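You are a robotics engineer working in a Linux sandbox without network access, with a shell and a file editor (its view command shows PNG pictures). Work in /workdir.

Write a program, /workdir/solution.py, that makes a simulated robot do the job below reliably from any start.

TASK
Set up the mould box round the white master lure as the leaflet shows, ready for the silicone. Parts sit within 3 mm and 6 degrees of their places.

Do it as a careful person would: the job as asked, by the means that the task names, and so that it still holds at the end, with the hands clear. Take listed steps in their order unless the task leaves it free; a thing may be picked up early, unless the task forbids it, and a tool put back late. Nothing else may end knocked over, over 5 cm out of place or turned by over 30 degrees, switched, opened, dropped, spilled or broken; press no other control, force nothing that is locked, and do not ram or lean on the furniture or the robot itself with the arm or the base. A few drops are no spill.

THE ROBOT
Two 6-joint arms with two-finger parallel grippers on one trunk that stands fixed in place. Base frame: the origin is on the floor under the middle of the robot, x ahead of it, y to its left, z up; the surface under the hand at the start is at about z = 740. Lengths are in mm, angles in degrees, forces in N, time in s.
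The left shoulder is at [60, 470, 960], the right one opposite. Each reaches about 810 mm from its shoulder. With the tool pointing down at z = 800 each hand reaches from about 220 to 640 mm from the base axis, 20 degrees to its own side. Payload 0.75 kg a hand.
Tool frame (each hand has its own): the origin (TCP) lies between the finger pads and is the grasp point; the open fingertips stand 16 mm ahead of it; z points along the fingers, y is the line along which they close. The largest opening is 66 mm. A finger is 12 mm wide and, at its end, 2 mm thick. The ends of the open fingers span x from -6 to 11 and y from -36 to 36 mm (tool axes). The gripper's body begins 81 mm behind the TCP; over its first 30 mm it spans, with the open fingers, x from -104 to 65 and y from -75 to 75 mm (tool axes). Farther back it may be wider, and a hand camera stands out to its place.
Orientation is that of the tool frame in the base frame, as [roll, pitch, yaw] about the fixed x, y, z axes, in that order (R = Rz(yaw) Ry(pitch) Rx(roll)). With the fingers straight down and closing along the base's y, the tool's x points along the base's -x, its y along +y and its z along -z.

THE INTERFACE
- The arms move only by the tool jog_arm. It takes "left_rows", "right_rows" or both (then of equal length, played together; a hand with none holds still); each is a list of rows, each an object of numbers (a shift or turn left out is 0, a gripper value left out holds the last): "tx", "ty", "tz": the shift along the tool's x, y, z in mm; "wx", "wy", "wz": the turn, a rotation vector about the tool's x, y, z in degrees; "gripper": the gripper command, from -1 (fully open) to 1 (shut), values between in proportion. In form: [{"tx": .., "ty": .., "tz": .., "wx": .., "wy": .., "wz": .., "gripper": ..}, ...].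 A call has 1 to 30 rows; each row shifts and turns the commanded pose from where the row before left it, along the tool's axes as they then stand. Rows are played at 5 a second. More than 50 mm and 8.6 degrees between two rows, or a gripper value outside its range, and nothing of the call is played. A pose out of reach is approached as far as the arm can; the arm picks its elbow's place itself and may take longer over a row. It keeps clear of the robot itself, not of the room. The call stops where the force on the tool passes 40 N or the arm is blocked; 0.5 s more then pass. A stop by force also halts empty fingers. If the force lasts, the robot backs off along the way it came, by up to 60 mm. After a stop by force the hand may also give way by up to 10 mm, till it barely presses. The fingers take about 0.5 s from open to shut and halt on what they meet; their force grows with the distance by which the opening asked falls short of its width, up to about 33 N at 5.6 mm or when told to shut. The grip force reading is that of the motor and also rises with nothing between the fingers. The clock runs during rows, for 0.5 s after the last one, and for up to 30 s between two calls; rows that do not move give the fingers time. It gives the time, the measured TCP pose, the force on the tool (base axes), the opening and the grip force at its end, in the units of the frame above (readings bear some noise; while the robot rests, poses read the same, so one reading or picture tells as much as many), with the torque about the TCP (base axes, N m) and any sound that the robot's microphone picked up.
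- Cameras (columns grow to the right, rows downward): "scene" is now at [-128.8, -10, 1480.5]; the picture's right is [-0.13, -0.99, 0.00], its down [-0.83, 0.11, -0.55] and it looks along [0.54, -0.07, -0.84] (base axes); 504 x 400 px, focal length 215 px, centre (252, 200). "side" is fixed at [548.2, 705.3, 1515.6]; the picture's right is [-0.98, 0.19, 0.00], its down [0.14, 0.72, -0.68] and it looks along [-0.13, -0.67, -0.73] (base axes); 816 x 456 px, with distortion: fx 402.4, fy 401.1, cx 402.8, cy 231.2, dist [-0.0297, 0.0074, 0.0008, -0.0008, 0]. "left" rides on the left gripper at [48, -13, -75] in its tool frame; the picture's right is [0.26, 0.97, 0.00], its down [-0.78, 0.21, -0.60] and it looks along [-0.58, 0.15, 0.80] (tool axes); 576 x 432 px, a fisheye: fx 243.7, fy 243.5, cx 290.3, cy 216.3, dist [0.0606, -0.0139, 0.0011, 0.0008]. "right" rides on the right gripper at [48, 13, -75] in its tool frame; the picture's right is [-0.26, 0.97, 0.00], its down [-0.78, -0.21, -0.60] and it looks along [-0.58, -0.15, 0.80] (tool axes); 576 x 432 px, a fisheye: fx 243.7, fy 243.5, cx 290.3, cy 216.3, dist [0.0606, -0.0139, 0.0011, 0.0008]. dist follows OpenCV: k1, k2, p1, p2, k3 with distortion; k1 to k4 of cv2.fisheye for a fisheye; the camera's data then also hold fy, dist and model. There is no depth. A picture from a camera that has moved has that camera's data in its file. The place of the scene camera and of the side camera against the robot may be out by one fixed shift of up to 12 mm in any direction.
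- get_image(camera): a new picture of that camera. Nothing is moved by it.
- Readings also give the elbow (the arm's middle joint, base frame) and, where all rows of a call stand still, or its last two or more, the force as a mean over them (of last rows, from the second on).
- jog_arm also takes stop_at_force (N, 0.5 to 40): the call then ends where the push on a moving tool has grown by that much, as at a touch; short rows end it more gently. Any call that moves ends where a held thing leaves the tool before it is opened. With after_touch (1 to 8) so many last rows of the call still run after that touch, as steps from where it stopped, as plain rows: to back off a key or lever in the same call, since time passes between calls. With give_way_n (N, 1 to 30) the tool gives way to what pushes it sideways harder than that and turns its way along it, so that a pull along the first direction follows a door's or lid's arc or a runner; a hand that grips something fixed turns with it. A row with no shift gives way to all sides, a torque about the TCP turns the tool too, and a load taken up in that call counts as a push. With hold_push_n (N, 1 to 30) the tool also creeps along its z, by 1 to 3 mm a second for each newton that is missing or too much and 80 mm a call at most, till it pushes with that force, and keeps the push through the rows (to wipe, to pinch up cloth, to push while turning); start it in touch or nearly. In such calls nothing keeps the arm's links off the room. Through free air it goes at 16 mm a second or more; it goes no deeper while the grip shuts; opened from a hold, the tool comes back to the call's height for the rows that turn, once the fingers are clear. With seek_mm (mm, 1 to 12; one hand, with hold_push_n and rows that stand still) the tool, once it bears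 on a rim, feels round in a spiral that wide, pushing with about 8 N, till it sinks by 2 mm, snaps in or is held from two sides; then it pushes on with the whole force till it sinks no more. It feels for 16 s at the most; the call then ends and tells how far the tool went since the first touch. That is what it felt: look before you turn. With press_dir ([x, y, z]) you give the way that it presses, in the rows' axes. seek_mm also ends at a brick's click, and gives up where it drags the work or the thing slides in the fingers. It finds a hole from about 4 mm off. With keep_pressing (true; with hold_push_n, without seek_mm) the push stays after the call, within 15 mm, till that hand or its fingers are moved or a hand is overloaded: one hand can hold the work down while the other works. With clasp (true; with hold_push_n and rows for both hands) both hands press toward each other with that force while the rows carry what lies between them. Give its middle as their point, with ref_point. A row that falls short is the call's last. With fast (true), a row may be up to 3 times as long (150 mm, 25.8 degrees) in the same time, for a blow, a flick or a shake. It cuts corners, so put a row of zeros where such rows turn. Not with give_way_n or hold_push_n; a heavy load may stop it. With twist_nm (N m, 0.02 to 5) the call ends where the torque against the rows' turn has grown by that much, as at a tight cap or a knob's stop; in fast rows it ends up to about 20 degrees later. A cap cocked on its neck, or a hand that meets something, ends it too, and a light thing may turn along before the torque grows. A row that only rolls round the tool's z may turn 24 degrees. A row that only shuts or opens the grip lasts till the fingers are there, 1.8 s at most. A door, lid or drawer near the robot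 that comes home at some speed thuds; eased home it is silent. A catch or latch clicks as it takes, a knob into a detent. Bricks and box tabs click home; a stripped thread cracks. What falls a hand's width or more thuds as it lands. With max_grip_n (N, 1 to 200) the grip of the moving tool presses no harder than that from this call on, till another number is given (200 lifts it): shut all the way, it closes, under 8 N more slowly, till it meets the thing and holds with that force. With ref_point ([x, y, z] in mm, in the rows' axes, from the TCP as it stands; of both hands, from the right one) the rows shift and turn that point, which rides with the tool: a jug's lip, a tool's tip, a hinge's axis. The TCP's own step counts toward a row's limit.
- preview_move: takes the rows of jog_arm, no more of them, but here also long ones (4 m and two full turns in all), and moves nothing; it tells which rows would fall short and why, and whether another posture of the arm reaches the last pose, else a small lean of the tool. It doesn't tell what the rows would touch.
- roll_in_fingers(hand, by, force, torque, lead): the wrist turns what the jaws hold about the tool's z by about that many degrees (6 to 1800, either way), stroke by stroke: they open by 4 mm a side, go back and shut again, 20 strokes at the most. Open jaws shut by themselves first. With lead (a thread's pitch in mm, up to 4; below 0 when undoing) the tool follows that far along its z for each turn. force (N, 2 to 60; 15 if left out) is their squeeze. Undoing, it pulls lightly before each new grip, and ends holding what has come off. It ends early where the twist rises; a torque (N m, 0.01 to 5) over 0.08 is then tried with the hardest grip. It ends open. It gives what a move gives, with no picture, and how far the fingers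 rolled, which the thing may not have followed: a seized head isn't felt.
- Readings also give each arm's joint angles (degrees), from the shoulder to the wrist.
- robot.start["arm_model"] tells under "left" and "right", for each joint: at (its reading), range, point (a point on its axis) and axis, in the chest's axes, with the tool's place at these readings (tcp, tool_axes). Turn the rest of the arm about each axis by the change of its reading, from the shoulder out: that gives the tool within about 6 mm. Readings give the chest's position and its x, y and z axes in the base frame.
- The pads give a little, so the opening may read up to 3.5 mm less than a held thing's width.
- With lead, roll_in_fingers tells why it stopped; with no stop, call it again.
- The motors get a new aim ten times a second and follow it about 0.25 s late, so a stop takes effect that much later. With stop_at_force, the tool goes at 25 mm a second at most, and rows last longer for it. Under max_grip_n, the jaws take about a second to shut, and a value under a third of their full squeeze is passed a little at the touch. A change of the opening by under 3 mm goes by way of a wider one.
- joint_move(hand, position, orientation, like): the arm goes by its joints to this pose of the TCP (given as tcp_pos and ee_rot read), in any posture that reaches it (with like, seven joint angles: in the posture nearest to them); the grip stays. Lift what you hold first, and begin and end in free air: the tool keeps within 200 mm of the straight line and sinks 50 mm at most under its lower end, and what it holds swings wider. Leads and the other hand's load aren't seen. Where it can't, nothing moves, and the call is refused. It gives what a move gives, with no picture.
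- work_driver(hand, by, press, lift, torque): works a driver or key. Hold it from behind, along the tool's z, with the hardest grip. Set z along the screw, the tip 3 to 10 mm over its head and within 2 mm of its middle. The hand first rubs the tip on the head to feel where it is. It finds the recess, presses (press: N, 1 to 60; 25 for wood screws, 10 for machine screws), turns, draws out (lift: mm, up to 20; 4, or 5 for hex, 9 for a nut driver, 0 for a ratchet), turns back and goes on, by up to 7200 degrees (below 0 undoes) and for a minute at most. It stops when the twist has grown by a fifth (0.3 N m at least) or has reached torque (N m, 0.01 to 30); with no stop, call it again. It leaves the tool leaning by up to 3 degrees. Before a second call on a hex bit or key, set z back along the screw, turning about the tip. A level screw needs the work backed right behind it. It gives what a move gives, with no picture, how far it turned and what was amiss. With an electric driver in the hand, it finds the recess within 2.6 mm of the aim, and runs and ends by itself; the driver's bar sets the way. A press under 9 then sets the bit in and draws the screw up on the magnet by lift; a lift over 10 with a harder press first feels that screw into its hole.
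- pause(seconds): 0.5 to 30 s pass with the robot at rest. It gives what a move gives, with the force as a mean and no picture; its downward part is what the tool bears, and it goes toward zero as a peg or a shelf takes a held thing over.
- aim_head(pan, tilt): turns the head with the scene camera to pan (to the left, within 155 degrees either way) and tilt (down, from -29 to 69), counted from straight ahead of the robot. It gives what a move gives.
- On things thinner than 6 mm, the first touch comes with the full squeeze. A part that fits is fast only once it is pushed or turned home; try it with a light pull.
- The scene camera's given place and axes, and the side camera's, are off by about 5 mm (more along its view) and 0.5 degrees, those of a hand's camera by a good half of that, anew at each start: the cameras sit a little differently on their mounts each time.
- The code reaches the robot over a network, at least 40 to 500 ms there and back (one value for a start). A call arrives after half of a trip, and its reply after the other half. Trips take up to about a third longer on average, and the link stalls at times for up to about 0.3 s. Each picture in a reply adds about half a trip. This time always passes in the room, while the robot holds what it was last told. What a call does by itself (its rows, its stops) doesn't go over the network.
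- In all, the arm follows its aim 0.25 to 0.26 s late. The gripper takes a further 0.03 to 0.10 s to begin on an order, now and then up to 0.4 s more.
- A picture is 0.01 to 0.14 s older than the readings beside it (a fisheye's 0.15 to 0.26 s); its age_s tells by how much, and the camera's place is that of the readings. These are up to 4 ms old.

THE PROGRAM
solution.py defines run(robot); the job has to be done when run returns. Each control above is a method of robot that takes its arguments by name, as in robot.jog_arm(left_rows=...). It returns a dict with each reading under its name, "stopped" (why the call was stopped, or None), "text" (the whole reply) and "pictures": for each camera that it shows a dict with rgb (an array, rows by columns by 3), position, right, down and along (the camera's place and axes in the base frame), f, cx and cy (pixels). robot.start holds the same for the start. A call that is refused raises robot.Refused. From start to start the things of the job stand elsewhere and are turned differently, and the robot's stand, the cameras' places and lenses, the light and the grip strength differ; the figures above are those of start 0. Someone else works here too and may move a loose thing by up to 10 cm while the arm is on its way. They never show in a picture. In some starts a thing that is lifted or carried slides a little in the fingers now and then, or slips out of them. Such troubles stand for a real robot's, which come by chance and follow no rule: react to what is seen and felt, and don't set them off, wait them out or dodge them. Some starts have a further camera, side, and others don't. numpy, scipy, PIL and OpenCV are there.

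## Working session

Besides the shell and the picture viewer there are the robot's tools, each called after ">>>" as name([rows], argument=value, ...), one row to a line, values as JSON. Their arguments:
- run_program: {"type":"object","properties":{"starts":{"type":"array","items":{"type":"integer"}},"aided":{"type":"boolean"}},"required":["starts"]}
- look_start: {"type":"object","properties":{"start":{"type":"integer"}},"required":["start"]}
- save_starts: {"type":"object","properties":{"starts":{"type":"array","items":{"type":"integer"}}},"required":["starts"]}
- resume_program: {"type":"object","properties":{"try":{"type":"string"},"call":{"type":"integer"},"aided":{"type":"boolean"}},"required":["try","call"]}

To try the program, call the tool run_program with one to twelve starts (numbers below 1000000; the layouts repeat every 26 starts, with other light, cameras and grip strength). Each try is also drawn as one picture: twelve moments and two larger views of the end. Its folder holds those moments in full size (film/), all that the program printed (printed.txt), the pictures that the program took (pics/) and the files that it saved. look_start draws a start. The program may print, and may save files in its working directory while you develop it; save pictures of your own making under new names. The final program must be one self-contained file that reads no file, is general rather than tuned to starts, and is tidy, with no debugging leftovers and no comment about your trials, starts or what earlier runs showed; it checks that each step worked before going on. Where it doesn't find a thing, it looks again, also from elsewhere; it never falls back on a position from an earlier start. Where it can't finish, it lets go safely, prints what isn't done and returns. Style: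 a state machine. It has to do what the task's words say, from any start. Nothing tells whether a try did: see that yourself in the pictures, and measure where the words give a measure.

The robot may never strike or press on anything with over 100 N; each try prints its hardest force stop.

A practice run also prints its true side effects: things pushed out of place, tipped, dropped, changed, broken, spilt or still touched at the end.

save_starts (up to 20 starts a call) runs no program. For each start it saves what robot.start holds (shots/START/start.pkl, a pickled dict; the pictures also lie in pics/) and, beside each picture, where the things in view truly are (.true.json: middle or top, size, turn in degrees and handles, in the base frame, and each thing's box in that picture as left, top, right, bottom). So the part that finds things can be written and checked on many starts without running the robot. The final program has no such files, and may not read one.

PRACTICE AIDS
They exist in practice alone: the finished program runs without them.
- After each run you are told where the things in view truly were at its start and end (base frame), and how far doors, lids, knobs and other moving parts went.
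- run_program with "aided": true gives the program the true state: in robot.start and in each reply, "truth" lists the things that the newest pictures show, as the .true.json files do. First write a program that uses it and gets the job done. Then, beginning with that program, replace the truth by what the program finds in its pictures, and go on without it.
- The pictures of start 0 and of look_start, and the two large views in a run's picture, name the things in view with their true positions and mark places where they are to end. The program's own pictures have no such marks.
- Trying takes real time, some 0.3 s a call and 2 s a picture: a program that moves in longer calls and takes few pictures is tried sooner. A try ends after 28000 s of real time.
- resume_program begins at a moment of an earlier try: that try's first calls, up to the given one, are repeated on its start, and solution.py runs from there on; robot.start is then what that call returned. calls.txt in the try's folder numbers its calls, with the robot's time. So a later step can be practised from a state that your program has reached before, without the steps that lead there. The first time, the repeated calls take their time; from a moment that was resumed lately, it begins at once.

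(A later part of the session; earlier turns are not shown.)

```bash
cd /workdir; cat parts/25_parts.py parts/30_vision.py parts/40_scene.py
```

```text
# ---------------------------------------------------------------- the parts, each about its own middle

TABLE, BOARD = 740., 749.
PLATE_TOP, RECESS_DEPTH, SOCKET_DEPTH = 11.25, 2.3, 11.
SOCKETS = [(x, y) for x in (103, -103) for y in (32, -32)]
BED_TOP, HOLE_DEPTH, POCKET_DEPTH = 8., 8.5, 6.
BED_RISE = 2 * BED_TOP - RECESS_DEPTH
HOLES = [(x, y) for x in (-79, 66.2) for y in (19, -19)]
CAVITY_X = [-84.5, -83, -80, -76, -70, -62, -54, -45, -35, -25, -12, 0, 15, 30, 45, 58, 62, 65]
CAVITY_LEFT = [1.2, 3.5, 7.2, 9.9, 12.3, 14.7, 16.6, 18.6, 20.6, 21.2, 20.1, 18.4, 15.2, 11.8, 8.5, 5.5, 4.2, 1.8]
CAVITY_RIGHT = [-.8, -2.8, -5.5, -7.8, -11, -14.4, -16.4, -17.1, -17.5, -17.6, -17.2, -16.8, -14.6, -12, -9.6, -7.1, -5.4, -2.4]


def plate_shape():
    top, floor = PLATE_TOP, PLATE_TOP - RECESS_DEPTH
    solids = [block((-135, 135), (-60, 60), (-top, top - SOCKET_DEPTH)), block((-92.5, 92.5), (-29.5, 29.5), (0, floor)),
              block((-100.5, 100.5), (-21.5, 21.5), (0, floor))]
    creases = [prism(rectangle(135, 60), -top, top, 4)]
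    for s in (1, -1):
        solids += [block((-135, 135), (s * 42.5, s * 60), (0, top)), block((s * 113.5, s * 135), (-60, 60), (0, top)),
                   block((-92.5, 92.5), (s * 29.5, s * 60), (0, top)), block((s * 100.5, s * 135), (-21.5, 21.5), (0, top))]
        for a, b, inward in (((-90, 29.5), (90, 29.5), -Y), ((100.5, -20), (100.5, 20), -X)):
            a, b = s * np.array(a), s * np.array(b)
            creases += [crease((*a, floor), (*b, floor), s * inward, s * inward, 4),
                        crease((*a, top), (*b, top), -s * inward, -s * inward, 4)]
    for x, y in SOCKETS:
        edge = rim(rectangle(10.5, 10.5, (x, y))[::-1], top)
        creases.append(edge[(np.abs(edge[:, 0]) > 100.5) | (np.abs(edge[:, 1]) > 29.5)])
    return Shape(solids, creases)


def bed_shape():
    corner = [(100, 21), (92.1, 21), (92.1, 29)]
    half = [(x, -y) for x, y in corner[::-1]] + corner
    cavity = list(zip(CAVITY_X, CAVITY_LEFT)) + list(zip(CAVITY_X, CAVITY_RIGHT))[::-1]
    pocket = [(69.2, 4.7), (98.5, 10.6), (98.5, -10.6), (69.2, -4.7)]
    holes = [cavity, pocket] + [circle(5, at)[::-1] for at in HOLES]
    return Shape([block((-100, 100), (-21, 21), (-8, 8)), block((-92.1, 92.1), (-29, 29), (-8, 8))],
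                 [prism(half + [(-x, -y) for x, y in half], -8, 8, 3)] + [rim(np.array(h), BED_TOP, Z, 3) for h in holes])


def lure_shape():
    x = np.r_[-83.9, -83.5, np.arange(-82.5, 64, 2), 64.4, 64.9]
    left, right = (np.interp(x, CAVITY_X, side) for side in (CAVITY_LEFT, CAVITY_RIGHT))
    half, a = np.maximum((left - right) / 2 - .9, .4)[:, None], np.arange(24) * np.pi / 12
    rings = np.stack([x[:, None] + 0 * a, (left + right)[:, None] / 2 + half * np.cos(a), .54 * half * np.sin(a)], -1)
    rings -= LURE_AT
    return Shape([Solid(rings[i:j:4, ::3].reshape(-1, 3) * (1, .92, .92)) for i, j in ((1, 46), (45, 78))],
                 skin=[skin_of(rings)])


def wedge_shape():
    points = np.array([(x, side * y, z - 9.5) for side in (1, -1) for x, y, z in (
        (-14, 3.8, 0), (14, 10, 0), (-14, 3.7, 10), (14, 10, 11), (-12.9, 2.5, 13.9), (12.3, 7.8, 18.6))])
    return Shape([Solid(points)], [polyhedron(points)])


def peg_shape():
    def ring(radius, z):
        return np.c_[circle(radius), np.full(16, z)]
    shoulder_rim = rim(circle(4.15), 8.4)
    shoulder_rim[:, 6:9] = unit(shoulder_rim[:, 9:] + .7 * Z)
    return Shape([Solid(np.vstack([ring(4, -10.5), ring(4.15, 8.4), ring(2.6, 10.5)]))],
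                 [rim(circle(4), -10.5, -Z), shoulder_rim, rim(circle(2.6), 10.5)],
                 [skin_of(np.array([ring(4 + .15 * k, -10 + 18 * k) for k in np.linspace(0, 1, 13)]))])


def post_shape():
    side = [(9.85, -9.85), (9.85, -3.2), (5.4, -3.2), (5.4, 3.2), (9.85, 3.2)]
    outline = [(rz(90 * k) @ (x, y, 0))[:2] for k in range(4) for x, y in side]
    bars = [block((s * 3.2, s * 9.85), (t * 3.2, t * 9.85), (-31, 31)) for s in (1, -1) for t in (1, -1)]
    return Shape([block((-5.4, 5.4), (-5.4, 5.4), (-31, 31))] + bars, [rounded(prism(outline, -31, 31, 1.5, 4), .2)])


def wall_shape(half):
    points = np.array([(s * x, t * y, z) for s in (1, -1) for t in (1, -1) for z in (25, -25)
                       for x, y in ((half - 1.3, 2.3), (half, 1.3))])
    return Shape([Solid(points)], [rounded(polyhedron(points, 2.5), .17)])


def board_shape(fittings):
    """A wooden board, its top at z = 0, with blocks (x, y, half length, half width, height) on it."""
    boxes = [((0, 0, 145, 120), -9, 0)] + [(f[:4], 0, f[4]) for f in fittings]
    return Shape([block((x - a, x + a), (y - b, y + b), (low, high)) for (x, y, a, b), low, high in boxes],
                 [prism(rectangle(a, b, (x, y)), low, high, 4) for (x, y, a, b), low, high in boxes])


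LURE_AT = np.array([-9.5, 1.7, 0])
PLATE, BED = plate_shape(), bed_shape()
LURE, WEDGE, PEG, POST = lure_shape(), wedge_shape(), peg_shape(), post_shape()
LONG_WALL, SHORT_WALL = wall_shape(97.1), wall_shape(26.1)
PARTS_BOARD = board_shape([(100, 0, 15, 90, 7)])
WALLS_BOARD = board_shape([(-85, 0, 21, 105, 7)] + [(x + side * 7, end * y, 4, 15, 12) for side in (1, -1) for end in (1, -1)
                                                    for x, y in ((-15, 55), (50, 60), (115, 60))])
LANDMARKS = {'plate': PLATE, 'parts board': PARTS_BOARD, 'walls board': WALLS_BOARD}
RACK = [(kind, pose(rz(-90), (x, y, 28))) for kind, x, y in (
    ('short wall', -15, 55), ('short wall', -15, -55), ('long wall', 50, 0), ('long wall', 115, 0))]


# ---------------------------------------------------------------- pictures

class View:
    """A picture with its lens and the camera's pose in the base frame."""

    def __init__(self, picture):
        self.rgb = np.ascontiguousarray(picture['rgb'][..., :3])
        self.focal = np.array([picture['f'], picture.get('fy', picture['f'])])
        self.centre = np.array([picture['cx'], picture['cy']])
        self.fisheye = picture.get('model') == 'fisheye'
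        self.dist = np.array(picture.get('dist', np.zeros(4)), float)[:4] * (1, 1, self.fisheye, self.fisheye)
        u, _, vt = np.linalg.svd(np.column_stack([picture['right'], picture['down'], picture['along']]))
        self.pose = pose(u @ vt, picture['position'])
        self.tone = np.log(cv2.GaussianBlur(self.rgb.astype(np.float32), (0, 0), .7) + 40)
        self.arm, self.joints, self.opening, self.mount = None, None, 0., np.eye(4)

    def _stretch(self, t):
        return 1 + np.polyval([*self.dist[::-1], 0], t * t)

    def image_of(self, points):
        """Pixels of points in the camera's own frame."""
        r = np.hypot(points[..., 0], points[..., 1]) + 1e-9
        t = np.arctan2(r, points[..., 2])
        t = np.minimum(t, 1.5) if self.fisheye else np.tan(np.minimum(t, 1.2))
        return points[..., :2] * (t * self._stretch(t) / r)[..., None] * self.focal + self.centre

    def project(self, points):
        return self.image_of(apply(inv(self.pose), points))

    def rays(self, pixels):
        x = (np.asarray(pixels, float) - self.centre) / self.focal
        t = r = norm(x, axis=-1) + 1e-9
        for _ in range(6):
            t = r / self._stretch(t)
        t = t if self.fisheye else np.arctan(t)
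        return np.concatenate([x * (np.sin(t) / r)[..., None], np.cos(t)[..., None]], -1) @ self.pose[:3, :3].T

    def on_plane(self, pixels, z):
        rays = self.rays(pixels)
        return self.eye + rays * ((z - self.eye[2]) / np.minimum(rays[..., 2], -1e-3))[..., None]

    @property
    def eye(self):
        return self.pose[:3, 3]

    @property
    def tool(self):
        return self.pose @ inv(self.mount)

    def colours(self, pixels):
        """Redness, yellowness and lightness at the pixels, as logarithms."""
        red, green, blue = np.moveaxis(np.log(np.exp(sample(self.tone, pixels)) - 30), -1, 0)
        return np.stack([red - green, green - blue, blue], -1)

    def framed(self, pixels, margin=4):
        height, width = self.rgb.shape[:2]
        inside = ((pixels >= margin) & (pixels < (width - 1 - margin, height - 1 - margin))).all(-1)
        return inside & (norm(pixels - self.centre, axis=-1) < (1.15 * self.focal[0] - margin if self.fisheye else 1e4))

    def sees(self, points, blockers=(), grow=1.2):
        """Which points are in the picture and hidden neither by the fingers nor by the blockers."""
        seen = self.framed(self.project(points))
        for shape, T in [*(finger_poses(self.tool, self.opening) if self.arm else ()), *blockers]:
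            if seen.any():
                local = inv(T)
                seen[seen] = ~shape.hides(apply(local, self.eye), apply(local, points[seen]), grow)
        return seen


def sample(image, pixels):
    pixels = pixels.astype(np.float32)
    return cv2.remap(image, pixels[..., 0], pixels[..., 1], cv2.INTER_LINEAR, borderMode=cv2.BORDER_REPLICATE)


class Edges:
    """The edges that a shape at pose T shows in a view, and how they shift with that pose."""

    def __init__(self, view, shape, T, blockers=(), most=500):
        points, along, border = shape.outline(apply(inv(T), view.eye))
        keep = np.flatnonzero(view.sees(apply(T, points), blockers))
        keep = keep[np.linspace(0, len(keep) - 1, min(most, len(keep))).astype(int)]
        points, along, M = points[keep], along[keep], inv(view.pose) @ T
        self.view, self.points, self.border, self.count = view, points, border[keep], len(keep)
        self.pixels = view.image_of(apply(M, points))
        slopes = np.stack([view.image_of(apply(M, points + .01 * e)) - self.pixels for e in np.eye(3)], -1) / .01
        self.tangent = unit(np.einsum('nij,nj->ni', slopes, along))
        self.normal = self.tangent[:, ::-1] * (1, -1)
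        moves = np.einsum('ni,nij->nj', self.normal, slopes)
        self.jacobian = np.hstack([moves, np.radians(np.cross(points, moves))])

    def strength(self, reach):
        """How much the picture changes across each edge, at offsets of half a pixel up to the reach."""
        offsets = np.arange(-reach - 1, reach + 1.01, .5)
        at = self.pixels[:, None] + offsets[:, None] * self.normal[:, None]
        tone = sum(sample(self.view.tone, at + k * self.tangent[:, None]) for k in (-1.3, 0, 1.3)) / 3
        slope = (tone[:, 4:] - tone[:, :-4]) / 2
        grey = slope.mean(2)
        return offsets[2:-2], np.sqrt(grey ** 2 + 4 * ((slope - grey[..., None]) ** 2).mean(2))

    def nearest(self, reach):
        """Offset and strength of the picture's edge nearest to each of the shape's."""
        offsets, E = self.strength(reach + 1)
        peak = (E[:, 1:-1] >= E[:, :-2]) & (E[:, 1:-1] > E[:, 2:])
        merit = peak * np.minimum(E[:, 1:-1], 2 * CLEAR_EDGE) * np.exp(-(offsets[1:-1] / reach) ** 2)
        k, i = merit.argmax(1) + 1, np.arange(self.count)
        a, b, c = E[i, k - 1], E[i, k], E[i, k + 1]
        return offsets[k] + .25 * (a - c) / np.minimum(a - 2 * b + c, -1e-6), b * (merit.max(1) > 0)


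CLEAR_EDGE = .05


class Match:
    """A shape's pose as found in pictures, with how well it is pinned down and borne out."""

    def __init__(self, T, information=np.zeros((6, 6)), score=0., count=0):
        self.pose, self.information, self.score, self.count = T, information, score, count


def search(shape, T, views, spread, blockers=(), scales=(1, .5, .25), count=1500):
    """Tries poses round T, spread as given (columns: one-sigma steps), for the one richest in edges."""
    for scale in scales:
        tries = RNG.normal(size=(count, spread.shape[1])) @ spread.T * scale * RNG.uniform(.3, 1.3, (count, 1))
        tries[0], merit, seen = 0, np.zeros(count), 0
        for view in views:
            edges = Edges(view, shape, T, blockers, 200)
            if edges.count:
                moved = tries @ edges.jacobian.T
                reach = int(min(45, np.percentile(np.abs(moved[:100]), 98) + 3))
                E = gaussian_filter1d(np.minimum(edges.strength(reach)[1] / (2 * CLEAR_EDGE), 1), max(1, reach / 6), 1)
                index = np.clip(np.round((moved + reach) * 2).astype(int), 0, E.shape[1] - 1)
                merit += E[np.arange(edges.count), index].sum(1)
                seen += edges.count
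        T = T @ step(tries[merit.argmax()])
    return Match(T, score=merit.max() / (seen + 10), count=seen)


def refine(shape, T, views, spread, blockers=(), reaches=(4, 3, 2, 2), anchor=None):
    """Draws the shape's edges onto the pictures' by robust least squares, within the spread."""
    held = np.zeros(spread.shape[1]) if anchor is None else np.linalg.lstsq(spread, gap(anchor, T), rcond=None)[0]
    for reach in reaches:
        edges = [e for e in (Edges(view, shape, T, blockers) for view in views) if e.count]
        if sum(e.count for e in edges) < 8:
            return Match(T)
        offset, strength = np.hstack([e.nearest(reach) for e in edges])
        J = np.vstack([e.jacobian for e in edges])
        A, d = J @ spread, np.zeros(spread.shape[1])
        for _ in range(6):
            weight = np.minimum(strength / CLEAR_EDGE, 1) ** 2 / (1 + ((offset - A @ d) / (.3 * reach)) ** 2) ** 2
            d = np.linalg.solve(A.T @ (A * weight[:, None]) + np.eye(len(d)), A.T @ (weight * offset) - held)
        T, held = T @ step(spread @ d), held + d
    agrees = (np.abs(offset - A @ d) < .9) * np.minimum(strength / CLEAR_EDGE, 1)
    return Match(T, J.T @ (J * weight[:, None]), agrees.mean(), len(agrees))


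def locate(shape, T, views, spread, blockers=(), tries=1):
    matches = [refine(shape, search(shape, T, views, spread, blockers).pose, views, spread, blockers, anchor=T)
               for _ in range(tries)]
    return max(matches, key=lambda m: m.score)


def spread_about(T, frame, sigmas):
    """Steps of the pose T that shift it along, and turn it about, the axes of another frame."""
    columns = [gap(T, frame @ step(np.eye(6)[i] * .01) @ inv(frame) @ T) * s / .01 for i, s in enumerate(sigmas) if s]
    return np.array(columns).T


def upright_spread(T, sigmas):
    return spread_about(T, shift(T[:3, 3]), sigmas)


# ---------------------------------------------------------------- kinds of part and how they are gripped

RISE = 45.
Pinch = collections.namedtuple('Pinch', 'at facings width cost')


class Kind:
    """A kind of part: the heights over its seat at which it passes a rim, its grips as tool poses in its own frame,
    the angles by which the fingers may be askew to it, about the vertical and about its length,
    and the height from which it may be left to settle."""

    def __init__(self, name, shape, rims, symmetries, pinches, tilts=55, skews=(), rolls=(), drop=0):
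        self.name, self.shape, self.rims, self.drop = name, shape, rims, drop
        self.skews, self.rolls = ([0] + [sign * a for a in angles for sign in (1, -1)] for angles in (skews, rolls))
        self.rise = max(RISE, rims[0] + 14)
        self.symmetries = np.array([pose(R) for R in symmetries])
        choices = [(pinch, facing, tilt) for pinch in pinches for facing in pinch.facings for tilt in range(-tilts, tilts + 1, 5)]
        self.grips = np.array([pose(facing @ ry(tilt) @ DOWN, pinch.at) @ shift(-TIP) for pinch, facing, tilt in choices])
        self.widths = np.array([pinch.width for pinch, _, _ in choices])
        self.grip_costs = np.array([pinch.cost for pinch, _, _ in choices])
        cloud = np.vstack([shape.corners, shape.creases[::2, :3], shape.skin[::20, :3]])
        chosen = [0]
        while len(chosen) < 60:
            chosen.append(norm(cloud[:, None] - cloud[chosen], axis=2).min(1).argmax())
        self.cloud = cloud[chosen]


def turns(count):
    return [rz(360 * i / count) for i in range(count)]


def wall_pinches(spots):
    return [Pinch((x, 0, z), turns(1), 4.6, abs(x) / 30 + (z - 10) / 10) for x in spots for z in (10, 15)]


ACROSS, ALONG, SKEWS = turns(2), turns(4)[1::2], (15, 30, 45)
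KINDS = {kind.name: kind for kind in (
    Kind('bed', BED, [RECESS_DEPTH], turns(1), [Pinch((x, 0, -1), ACROSS, 58, abs(x) / 15) for x in (0, 15, -15, 35, -35)],
         rolls=(5, 10), drop=3),
    Kind('lure', LURE, [7], turns(1), [Pinch((x, 0, -4), ACROSS, width, abs(x + 12) / 8) for x, width in ((-12, 36), (-25, 37), (4, 34))],
         skews=SKEWS, drop=6),
    Kind('wedge', WEDGE, [POCKET_DEPTH], turns(1), [Pinch((2, 0, 0), ACROSS, 17, 0), Pinch((0, 0, 0), ALONG, 28, 0)], skews=SKEWS[:2]),
    Kind('peg', PEG, [HOLE_DEPTH], turns(24), [Pinch((x, 0, 2), turns(1), 8.3, abs(x) / 4) for x in (0, 1.5, -1.5)], tilts=75),
    Kind('post', POST, [SOCKET_DEPTH + BED_RISE, SOCKET_DEPTH], turns(4) + [R @ rx(180) for R in turns(4)],
         [Pinch((0, 0, z), turns(1), 19.7, cost) for z, cost in ((13, 0), (19, .3), (3, .8))] + [Pinch((0, 0, 0), [rx(90)], 62, 6)],
         tilts=90, skews=SKEWS),
    Kind('long wall', LONG_WALL, [62 - SOCKET_DEPTH, BED_RISE], turns(2), wall_pinches((0, 20, -20, 45, -45)), rolls=(4, 8)),
    Kind('short wall', SHORT_WALL, [62 - SOCKET_DEPTH, BED_RISE], turns(2), wall_pinches((0, 8, -8))))}


class Part:
    """A part with its pose, the fixture that it moves with, and the place that it has been put in."""

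    def __init__(self, kind, T, on=None):
        self.kind, self.pose, self.on, self.place = KINDS[kind], T, on, None


class Place:
    """Where a part belongs, in the frame of the plate or of the bed."""

    def __init__(self, kind, on, at, yaws=(0,)):
        self.kind, self.on, self.poses, self.part = KINDS[kind], on, [pose(rz(yaw), at) for yaw in yaws], None

    def outward(self, base):
        return unit(base[:3, :2] @ self.poses[0][:2, 3])


def places_in_order():
    """The leaflet's steps after the plate, each a list of places."""
    return [[Place('bed', 'plate', (0, 0, PLATE_TOP - RECESS_DEPTH + 8), (0, 180))],
            [Place('lure', 'bed', LURE_AT + (0, 0, BED_TOP + 2))],
            [Place('wedge', 'bed', (83.9, 0, BED_TOP - POCKET_DEPTH + 9.5))],
            [Place('peg', 'bed', (x, y, BED_TOP - HOLE_DEPTH + 10.5)) for x, y in HOLES],
            [Place('post', 'plate', (x, y, PLATE_TOP - SOCKET_DEPTH + 31)) for x, y in SOCKETS],
            [Place('long wall', 'plate', (0, y, PLATE_TOP + 25)) for y in (32, -32)],
            [Place('short wall', 'plate', (x, 0, PLATE_TOP + 25), (90,)) for x in (103, -103)]]


# ---------------------------------------------------------------- the table and what is in the way on it

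def finger_cloud():
    points = np.vstack([polyhedron(solid.points, 5 if i == 0 else 12)[:, :3] for i, solid in enumerate(FINGERS[1].solids)])
    return np.vstack([FINGERS[1].solids[0].points, points[np.unique((points / 5).round(), axis=0, return_index=True)[1]]])


FINGER_CLOUD = finger_cloud()
HAND_BALLS = np.array([(x, y, -96, 16) for x in (-16, 16) for y in np.linspace(-62, 62, 7)]
                      + [(x, y, z, 18) for x, z in ((-88, -108), (-74, -122)) for y in (-8, 8)]
                      + [(-45, 0, -122, 24), (0, 0, -130, 42), (0, 0, -170, 42), (0, 0, -205, 46)], float)
LEAFLET_HALF, LEAFLET_LENGTH, LEAFLET_LEAN = 208., 290., 25.
LEAFLET = Shape([Solid([(x, y, z) for y in (-LEAFLET_HALF, LEAFLET_HALF)
                        for x, _, z in (0 * X, 220 * X, ry(LEAFLET_LEAN) @ Z * LEAFLET_LENGTH)])],
                [apply_to_creases(pose(ry(LEAFLET_LEAN - 90)), rim(rectangle(LEAFLET_LENGTH / 2, LEAFLET_HALF, (LEAFLET_LENGTH / 2, 0)), 0, Z, 6))])
TABLE_WIDTH, TABLE_CORNER = 1200., 180.
TABLE_OUTLINE = np.array([(0, 0), (560, 0), (560, TABLE_WIDTH), *circle(TABLE_CORNER, (TABLE_CORNER, TABLE_WIDTH - TABLE_CORNER), 24)[6:13]])
ROOM = Shape([Solid([(x * (1 + (x == 560)), y, z) for x, y in TABLE_OUTLINE for z in (-60, 0)]), block((-600, 1200), (-100, 0), (-60, 900))],
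             [edge[None] for edge in rim(TABLE_OUTLINE, 0, Z, 8) if edge[0] < 559])
ROBOT = Shape([block((-600, 135), (-700, 700), (0, 865))])


class Scene:
    """What is known to stand where."""

    def __init__(self):
        self.fixtures = {'robot': (ROBOT, np.eye(4))}
        self.parts = []
        self.steps = places_in_order()

    @property
    def places(self):
        return sum(self.steps, [])

    def next_places(self):
        """The empty places of the first step that is not done."""
        return next(filter(None, ([place for place in places if not place.part] for places in self.steps)), [])

    def parts_of(self, kind):
        return [part for part in self.parts if part.kind is kind]

    def pose_of(self, fixture):
        return self.fixtures[fixture][1]

    def move(self, fixture, T):
        """Takes a fixture to a new pose, with the parts on it."""
        shape, old = self.fixtures[fixture]
        self.fixtures[fixture] = shape, T
        for part in self.parts:
            if part.on == fixture:
                part.pose = T @ inv(old) @ part.pose

    def base_of(self, place):
        return self.pose_of('plate') if place.on == 'plate' else self.parts_of(KINDS['bed'])[0].pose

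    def seats(self, place):
        return [self.base_of(place) @ T for T in place.poses]

    def things(self, but=()):
        """Shape and pose of everything, leaving out the named fixtures and the given parts."""
        return ([thing for name, thing in self.fixtures.items() if name not in but]
                + [(part.kind.shape, part.pose) for part in self.parts if part not in but])


class Obstacles:
    """Convex solids in the base frame, for quick distances."""

    def __init__(self, things):
        solids = [(solid, T) for shape, T in things for solid in shape.solids]
        self.planes = [solid.planes @ inv(T) for solid, T in solids]
        corners = [apply(T, solid.points) for solid, T in solids]
        self.low, self.high = np.array([c.min(0) for c in corners]), np.array([c.max(0) for c in corners])

    def distance(self, points, within=25.):
        """Each point's distance from the nearest solid, up to a limit."""
        found = np.full(len(points), within)
        for i in np.flatnonzero(((points.min(0) - within < self.high) & (points.max(0) + within > self.low)).all(1)):
            outside = np.maximum(self.low[i] - points, points - self.high[i]).max(1)
            near = outside < found
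            if near.any():
                d = (points[near] @ self.planes[i][:, :3].T + self.planes[i][:, 3]).max(1)
                found[near] = np.minimum(found[near], np.maximum(d, outside[near]))
        return found

    def floor(self, points):
        """The height of the highest surface at each point's x and y."""
        found = np.zeros(len(points))
        for planes, low, high in zip(self.planes, self.low, self.high):
            inside = np.flatnonzero(((points[:, :2] > low[:2]) & (points[:, :2] < high[:2])).all(1))
            if len(inside):
                up = planes[:, 2] > -1e-3
                z = -(points[inside, :2] @ planes[:, :2].T + planes[:, 3]) / np.where(up, np.maximum(planes[:, 2], 1e-3), planes[:, 2])
                top = z[:, up].min(1)
                found[inside] = np.maximum(found[inside], top * (top > z[:, ~up].max(1)))
        return found

    def from_fingers(self, tools, opening):
        points = np.vstack([(FINGER_CLOUD + (0, opening / 2, 0)) * (1, side, 1) for side in (1, -1)])
        return self.distance(np.vstack([apply(T, points) for T in tools])).min()

    def from_body(self, hand, tools):
        balls = np.vstack([HAND_BALLS, (50, 13 * HANDS[hand], -88, 18)])
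        return (self.distance(np.vstack([apply(T, balls[:, :3]) for T in tools]), 70) - np.tile(balls[:, 3], len(tools))).min()
```

```bash
cd /workdir; cat parts/50_arm.py parts/55_calibration.py parts/90_dev.py
```

```text
# ---------------------------------------------------------------- one arm

ROW_KEYS = ('tx', 'ty', 'tz', 'wx', 'wy', 'wz')
SAG, SAG_PER_LOAD = np.array([0, .1, .27, 0, 0, 0]), np.array([0, .18, 0, 0, 0, 0])
FRICTION, FRICTION_PER_LOAD = np.array([.17, .3, .33, .18, .14, .15]), np.array([0, .13, 0, 0, 0, 0])
BACK_OFF = np.array([.25, .45, .5, .4, .4, .4])
FULLY_OPEN, FULL_FORCE = 66., 200
CAMERA_AT = np.array([48.2, 12.8, -74.5])


class Setback(Exception):
    """A step did not go as it should."""


def grip_command(opening):
    return float(np.clip(1 - 2 * opening / FULLY_OPEN, -1, 1))


def tool_jacobian(hand, q, point):
    """How a point riding on the tool (mm) and the tool's turn (degrees) follow the joints."""
    _, axes, points = links(hand, q)
    return np.vstack([np.radians(np.cross(axes, point - points)).T, axes.T])


class Arm:
    """An arm with its calibration, its hand camera and the allowance for its joints' friction."""

    def __init__(self, robot, hand):
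        self.robot, self.hand = robot, hand
        self.errors = np.zeros(15)
        self.read(robot.start)
        self.aim, self.sag, self.sense = self.joints.copy(), np.zeros(6), np.zeros(6)
        self.lens = View(robot.start['pictures'][hand])
        tool = forward(hand, self.joints)
        self.told_mount = pose(tool[:3, :3].T @ self.lens.pose[:3, :3], CAMERA_AT * (1, HANDS[hand], 1))
        self.told_shift = self.lens.eye - (tool @ self.told_mount)[:3, 3]
        self.home = inverse(hand, pose(ry(5) @ DOWN, (300, -470 * HANDS[hand], 960)))
        self.mount, self.tint = self.told_mount.copy(), np.zeros(3)
        self.part, self.hold = None, None

    def read(self, reply):
        """Joint angles that agree best with both the joint and the pose readings."""
        hand = self.hand
        q = np.delete(np.array(reply[hand + '_joint angles'], float), 2)
        T, told = forward(hand, q), Rotation.from_euler('xyz', reply[hand + '_ee_rot'], degrees=True).as_matrix()
        miss = np.r_[reply[hand + '_tcp_pos'] - T[:3, 3], rotvec(told @ T[:3, :3].T)]
        J = tool_jacobian(hand, q, T[:3, 3])
        self.joints = q + np.linalg.solve(J.T @ J + np.eye(6), J.T @ miss)
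        self.opening, self.reply = reply[hand + '_opening'], reply

    def ends(self, errors):
        """The errors of the shoulder's place and of the tool's, as poses before and after the joints."""
        base = shift(shoulder(self.hand))
        return base @ step(errors[6:12]) @ inv(base), shift(errors[12:])

    def tool_at(self, q, errors=None):
        errors = self.errors if errors is None else errors
        before, after = self.ends(errors)
        return before @ forward(self.hand, q + errors[:6]) @ after

    def joints_for(self, T):
        before, after = self.ends(self.errors)
        return inverse(self.hand, inv(before) @ T @ inv(after)) - self.errors[:6]

    @property
    def tool(self):
        return self.tool_at(self.joints)

    def look(self):
        view = View(self.robot.get_image(camera=self.hand)['pictures'][self.hand])
        q = inverse(self.hand, shift(-self.told_shift) @ view.pose @ inv(self.told_mount))
        self.joints = self.joints if np.abs(q - self.joints).max() > 3 else q
        view.arm, view.joints, view.opening = self, self.joints, self.opening
        return self.place_view(view)

    def place_view(self, view):
        view.mount, view.pose = self.mount, self.tool_at(view.joints) @ self.mount
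        return view

    def imagine(self, tool):
        """A view that tells what the camera would take in with the open hand at that pose."""
        view = copy.copy(self.lens)
        view.arm, view.opening, view.mount, view.pose = self, FULLY_OPEN, self.mount, tool @ self.mount
        return view

    def play(self, aims, opening=None, **options):
        """Leads the joints' aims through the list; returns False if the robot broke the move off."""
        rows, q = [], self.aim
        for goal in aims:
            for count in itertools.count(1):
                tools = [forward(self.hand, q + (goal - q) * i / count) for i in range(count + 1)]
                steps = np.array([gap(a, b) for a, b in zip(tools, tools[1:])])
                if max(norm(steps[:, :3], axis=1).max() / 40, norm(steps[:, 3:], axis=1).max() / 8,
                       np.abs(goal - q).max() / count / 9) < 1:
                    break
            rows += [dict(zip(ROW_KEYS, s.round(6).tolist())) for s in steps]
            q = goal
        if opening is not None:
            rows[0]['gripper'] = grip_command(opening)
        for first in range(0, len(rows), 30):
            reply = self.robot.jog_arm(**{self.hand + '_rows': rows[first:first + 30]}, **options)
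            self.read(reply)
            if reply['stopped'] or 'short by' in reply['text']:
                self.aim, self.sense = self.joints.copy(), np.zeros(6)
                return False
        self.aim = q
        return True

    def lag(self, q, sense):
        """How far the joints come to rest from their aims after moving in the given senses."""
        load = gravity_load(self.hand, q)[1]
        return self.sag + SAG + SAG_PER_LOAD * load - sense * (FRICTION + FRICTION_PER_LOAD * load)

    def follow(self, waypoints, rest=1, free=True, **options):
        """Takes the joints themselves through the waypoints, aiming past each by its friction."""
        q, sense, aims = self.joints, self.sense, []
        moving = np.abs(np.array(waypoints) - q).max(0) > .07
        for goal in waypoints:
            turned = np.where(np.abs(goal - q) > .02, np.sign(goal - q), sense) * moving
            if np.abs(self.lag(q, turned) - self.lag(q, sense)).max() > .5:
                aims.append(q - self.lag(q, turned * .85))
            aims.append(goal - self.lag(goal, turned))
            q, sense = goal, turned
        done = self.play(aims + aims[-1:] * rest, **options)
        if done:
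            self.sense, miss = sense, np.clip(self.joints - q, -.8, .8)
            self.sag = self.sag + (free and sense[1] > 0) * moving * miss * (.25 + .6 * miss ** 2 / (miss ** 2 + .12))
        return done

    def poise(self, tool, **options):
        """Comes to rest at a pose with each joint last turning as it will on the way down from there."""
        goal = self.joints_for(tool)
        back = goal - np.where(self.joints_for(shift(0, 0, -5) @ tool) - goal < -.02, -1, 1) * BACK_OFF
        return self.follow([back, back, goal], **options)

    def slide(self, tool, **options):
        """Takes the tool straight to a pose."""
        start = self.tool
        way = gap(start, tool)
        count = 1 + int(max(norm(way[:3]) / 12, norm(way[3:]) / 6))
        return self.follow([self.joints_for(start @ step(way * (i + 1) / count)) for i in range(count)], **options)

    def grip(self, opening):
        if abs(opening - self.opening) > 1.5:
            self.play([self.aim] * 3, opening, max_grip_n=FULL_FORCE)

    def loosen(self, force):
        self.play([self.aim] * 3, max_grip_n=force)

    def settle(self, q):
        """Goes by the joints to a posture, after which the aim is known again."""
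        T = forward(self.hand, q)
        self.read(self.robot.joint_move(hand=self.hand, position=T[:3, 3].tolist(), like=np.insert(q, 2, 0).tolist(),
                                        orientation=Rotation.from_matrix(T[:3, :3]).as_euler('xyz', degrees=True).tolist()))
        self.aim, self.sense = q.copy(), np.zeros(6)


# ---------------------------------------------------------------- calibration

def calibrate_mount(arm, views):
    """Finds where the camera sits on the hand from the open fingers that it sees."""
    fixed = [copy.copy(view) for view in views]
    for view in fixed:
        view.arm, view.pose = None, arm.told_mount
    spread = spread_about(np.eye(4), arm.told_mount, (2.5, 2.5, 2.5, .15, .15, .2))
    match = locate(finger_outline(views[0].opening), np.eye(4), fixed, spread, tries=3)
    if match.score > .6:
        arm.mount = inv(match.pose) @ arm.told_mount


class Calibration:
    """Adjusts the arms' errors and the places of flat landmarks together, to fit all sightings of them."""

    ARM_PRIOR = np.repeat([3, 3, 1.5, .3, .5], 3)
    LANDMARK_PRIOR = np.array([25, 25, 8.])
    NOISE = np.diag([.4, .4, .4, .1, .1, .1]) ** 2

    def __init__(self, arms, landmarks):
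        self.arms, self.landmarks, self.sightings = list(arms), dict(landmarks), []
        self.prior = np.r_[np.tile(self.ARM_PRIOR, 2), np.tile(self.LANDMARK_PRIOR, len(landmarks))]
        self.values, self.covariance = np.zeros(len(self.prior)), np.diag(self.prior ** 2)

    def columns(self, name):
        first = 30 + 3 * list(self.landmarks).index(name)
        return slice(first, first + 3)

    def pose_of(self, name):
        x, y, yaw = self.values[self.columns(name)]
        return nudge(self.landmarks[name], np.array([x, y, 0, 0, 0, yaw]))

    def slopes(self, arm, joints, name):
        """How the landmark seems to step aside, in its own axes, with each of the unknowns."""
        T, J, first = self.pose_of(name), np.zeros((6, len(self.values))), 15 * self.arms.index(arm)
        J[:, first:first + 6] = tool_jacobian(arm.hand, joints + arm.errors[:6], T[:3, 3])
        J[:, first + 6:first + 12] = np.eye(6)
        J[:3, first + 9:first + 12] = np.radians(np.cross(np.eye(3), T[:3, 3] - shoulder(arm.hand))).T
        J[:3, first + 12:first + 15] = arm.tool_at(joints)[:3, :3]
        J[:, self.columns(name)] = -np.eye(6)[:, [0, 1, 5]]
        return np.kron(np.eye(2), T[:3, :3].T) @ J

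    def spread(self, view, name):
        J = self.slopes(view.arm, view.joints, name)
        return np.linalg.cholesky(J @ self.covariance @ J.T + 4 * self.NOISE)

    def add(self, view, name, match):
        doubt = 2 * np.linalg.inv(match.information + 1e-4 * np.eye(6)) + self.NOISE
        self.sightings.append((view.arm, view.joints, name, inv(view.tool) @ match.pose, np.linalg.inv(doubt)))
        for _ in range(3):
            self.adjust()

    def adjust(self):
        H, slope = np.diag(self.prior ** -2), self.values / self.prior ** 2
        for arm, joints, name, seen, weight in self.sightings:
            miss, J = gap(self.pose_of(name), arm.tool_at(joints) @ seen), self.slopes(arm, joints, name)
            weight = weight / np.sqrt(1 + miss @ weight @ miss / 12)
            H, slope = H + J.T @ weight @ J, slope + J.T @ weight @ miss
        self.covariance = np.linalg.inv(H)
        self.values = self.values - self.covariance @ slope
        for i, arm in enumerate(self.arms):
            arm.errors = self.values[15 * i:15 * i + 15]

    def sight(self, view, name, shape, blockers=()):
        """Looks for a landmark in a view and learns from it if it is plainly there."""
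        match = locate(shape, self.pose_of(name), [view.arm.place_view(view)], self.spread(view, name), blockers, tries=2)
        plain = match.count > 80 and match.score > .55
        if plain:
            self.add(view, name, match)
        return plain




# ================================================================ DEV ONLY
import resource, pickle, time, os, sys, traceback
np.set_printoptions(suppress=True, linewidth=220, precision=1, floatmode='fixed')
DEV = dict(limit=1500, skip=())
_LOG, _EV, _S = open('log.txt', 'w', buffering=1), [], dict(clock=0, truth=[], calls=0, pics=0, job=None, t0=time.time())
_NAMES = {'parting bed': 'bed', 'master lure': 'lure', 'sprue wedge': 'wedge', 'brass key peg': 'peg', 'grooved corner post': 'post',
          'long mould wall': 'long wall', 'short mould wall': 'short wall', 'mould plate': 'plate'}
_SH = {id(k.shape): n for n, k in KINDS.items()} | {id(s): n for n, s in LANDMARKS.items()} | {id(ROOM): 'room', id(LEAFLET): 'leaflet'}
def _note(*a): print('%6.1f c%d' % (_S['clock'], _S['calls']), *a, file=_LOG)
class _Stop(Exception): pass
class _Proxy:
    def __init__(s, r): s.r, s.start, s.Refused = r, r.start, r.Refused
    def __getattr__(s, n):
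        def call(**k):
            if _S['clock'] > DEV['limit']: raise _Stop()
            r = getattr(s.r, n)(**k); _S['calls'] += 1; _S['clock'] = r.get('clock', _S['clock']); _S['truth'] = r.get('truth') or _S['truth']
            if n == 'get_image': _S['pics'] += 1
            if r.get('stopped') or 'seek_mm' in k or 'short by' in r['text'] or 'heard' in r['text'] or 'sound' in r['text']:
                _note('   !', n, r.get('stopped'), ' / '.join(l for l in r['text'].split('\n') if not l.startswith(('left_', 'right_', 'chest', 'head', 'clock', 'truth')))[:420])
            _EV.append(('call', _S['calls'], n, {a: b for a, b in k.items() if 'rows' not in a}, {a: b for a, b in r.items() if a not in ('pictures', 'text', 'truth')}))
            return r
        return call
def _true(name, T):
    c = [t for t in _S['truth'] if _NAMES.get(t['name']) == name]
    return min(c, key=lambda t: norm(T[:3, 3] - t['centre'])) if c else None
def _rel(name, T):
    """truth of a part against its seat, in the true plate's frame"""
    t, p, P = _true(name, T), _true('plate', T), _S['job'].scene.fixtures['plate'][1]
    if not t or not p: return 'T?'
    return 'TRUE %s t%d' % (np.array(t['centre']) - p['centre'] - (T[:3, 3] - P[:3, 3]), t['tilt'])
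_look = Arm.look
def _look2(s):
    v = _look(s); v.n = _S['pics']; v.call = _S['calls']
    _EV.append(('view', v.n, s.hand, v.joints, v.opening, v.pose.copy(), s.mount, s.tint, cv2.imencode('.jpg', v.rgb, [1, 96])[1], (v.focal, v.centre, v.dist), _S['truth'])); return v
Arm.look = _look2
_locate = locate
def locate(shape, T, views, spread, blockers=(), tries=1):
    m = _locate(shape, T, views, spread, blockers, tries)
    if len(views) == 1 and hasattr(views[0], 'n'): _EV.append(('match', views[0].n, _SH.get(id(shape)), T, m.pose, m.score, m.count, views[0].pose.copy(), spread)); _S['m', _SH.get(id(shape))] = m
    return m
def _wrap(name, after):
    f = getattr(Job, name)
    def g(s, *a, **k):
        _S['job'] = s
        try: r = f(s, *a, **k)
        except Setback as e:
            if name.upper() in State.__members__: _note(name.upper(), 'SETBACK', e, 'p%d' % _S['pics'])
            raise
        after(s, r); return r
    setattr(Job, name, g)
def _sc(n): m = _S.get(('m', n)); return '%.2f/%d' % (m.score, m.count) if m else '-'
def _survey(s, r):
    _note('SURVEY', 'p%d' % _S['pics'], len(s.calibration.sightings), 'sightings', s.calibration.values[:30], 'real %.0f' % (time.time() - _S['t0']), os.cpu_count())
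    for n, (_, T) in s.scene.fixtures.items(): _note('  ', n, T[:3, 3], '%.1f' % heading(T[:, 0]))
    _note('  ', *['%s %s t%.0f;' % (p.kind.name, p.pose[:3, 3].round().astype(int), angle(p.pose[:3, 2], Z)) for p in s.scene.parts])
    _EV.append(('scene', {n: T for n, (_, T) in s.scene.fixtures.items()}, [(p.kind.name, p.pose) for p in s.scene.parts], s.calibration.values))
    s.scene.steps = [st for st in s.scene.steps if st[0].kind.name not in DEV['skip']]
def _choose(s, r):
    if r is State.APPROACH: _note('CHOOSE', s.part.kind.name, s.part.pose[:3, 3], '->', s.place and s.place.poses[0][:2, 3], *['%s tilt%.0f%s o%.0f%s' % (x.arm.hand[0], angle(x.tool[:3, 2], -Z) * np.sign(-x.tool[2, 0]), ' SKEW%s' % x.askew[3:] if x.askew.any() else '', x.opening, apply(x.grip, TIP).round().astype(int)) for x in s.stops])
def _hold(s): return gap(shift(TIP), s.arm.hold @ s.stops[0].grip @ shift(TIP))
def _approach(s, r):
    t = _true(s.part.kind.name, s.part.pose); _note('APPROACH', r.name, 'p%d' % _S['pics'], _sc(s.part.kind.name), s.part.pose[:3, 3], t and t['centre'])
_wrap('survey', _survey); _wrap('choose', _choose); _wrap('approach', _approach)
_wrap('check_hold', lambda s, r: _S.__setitem__('hold', 'hold %s %s o%.1f' % (_hold(s), _sc(s.part.kind.name), s.arm.opening)))
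_wrap('grasp', lambda s, r: _note('GRASP', 'p%d' % _S['pics'], _S['hold'], 'F', s.arm.reply[s.arm.hand + '_grasp_force']))
def _seat(s): return s.scene.base_of(s.place) @ s.seat_pose
_wrap('hover', lambda s, r: _note('    hover', -s.offset(s.drift @ _seat(s))))
_wrap('sink', lambda s, r: _note('    sink ', -s.offset(s.drift @ _seat(s)), 'F', s.arm.reply[s.arm.hand + '_wrist_force']))
_wrap('observe_seat', lambda s, r: _note('  obs p%d' % _S['pics'], -s.offset(r), _sc('plate'), _S['hold'], _rel(s.part.kind.name, _seat(s))))
for _n in ('search', 'carry', 'seat', 'set_down', 'inspect', 'recover', 'finish'): _wrap(_n, lambda s, r, n=_n: n in ('carry', 'seat') or _note(n.upper(), r and r.name, 'p%d' % _S['pics']))
_wrap('check', lambda s, r: _note('CHECK', s.part.kind.name, 'p%d' % _S['pics'], _sc(s.part.kind.name), _rel(s.part.kind.name, s.part.pose)))
_judge = Job.judge
def _judge2(s, part, views):
    m, ok = _judge(s, part, views); off = misfit(part.kind, m.pose, part.pose)
    _note('  judge', part.kind.name, ok, '%.2f/%d' % (m.score, m.count), -off, np.array(foot_moves(part.kind, part.pose, off)), _sc('plate'), _rel(part.kind.name, part.pose)); return m, ok
Job.judge = _judge2
_slide = Job.slide
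def _slide2(s, tool, **k):
    _slide(s, tool, **k)
    if sys._getframe(1).f_code.co_name == 'tuck_in': _note('    tuck', gap(s.drift @ _seat(s), s.arm.tool @ s.arm.hold), 'F', s.arm.reply[s.arm.hand + '_wrist_force'], 'o', s.arm.opening, s.arm.reply[s.arm.hand + '_grasp_force'])
Job.slide = _slide2
def run(robot):
    try: Job(_Proxy(robot)).run()
    except _Stop: _note('TIME UP')
    except Exception: _note(traceback.format_exc()); print(traceback.format_exc()[-150:])
    finally:
        pickle.dump(_EV, open('ev.pkl', 'wb')); j = _S['job']
        print('placed', sum(p.part is not None for p in j.scene.places), 'clock', _S['clock'], 'real %.0f cpu %.0f' % (time.time() - _S['t0'], time.process_time()), 'pics', _S['pics'], 'MB', resource.getrusage(0).ru_maxrss // 1024)
```

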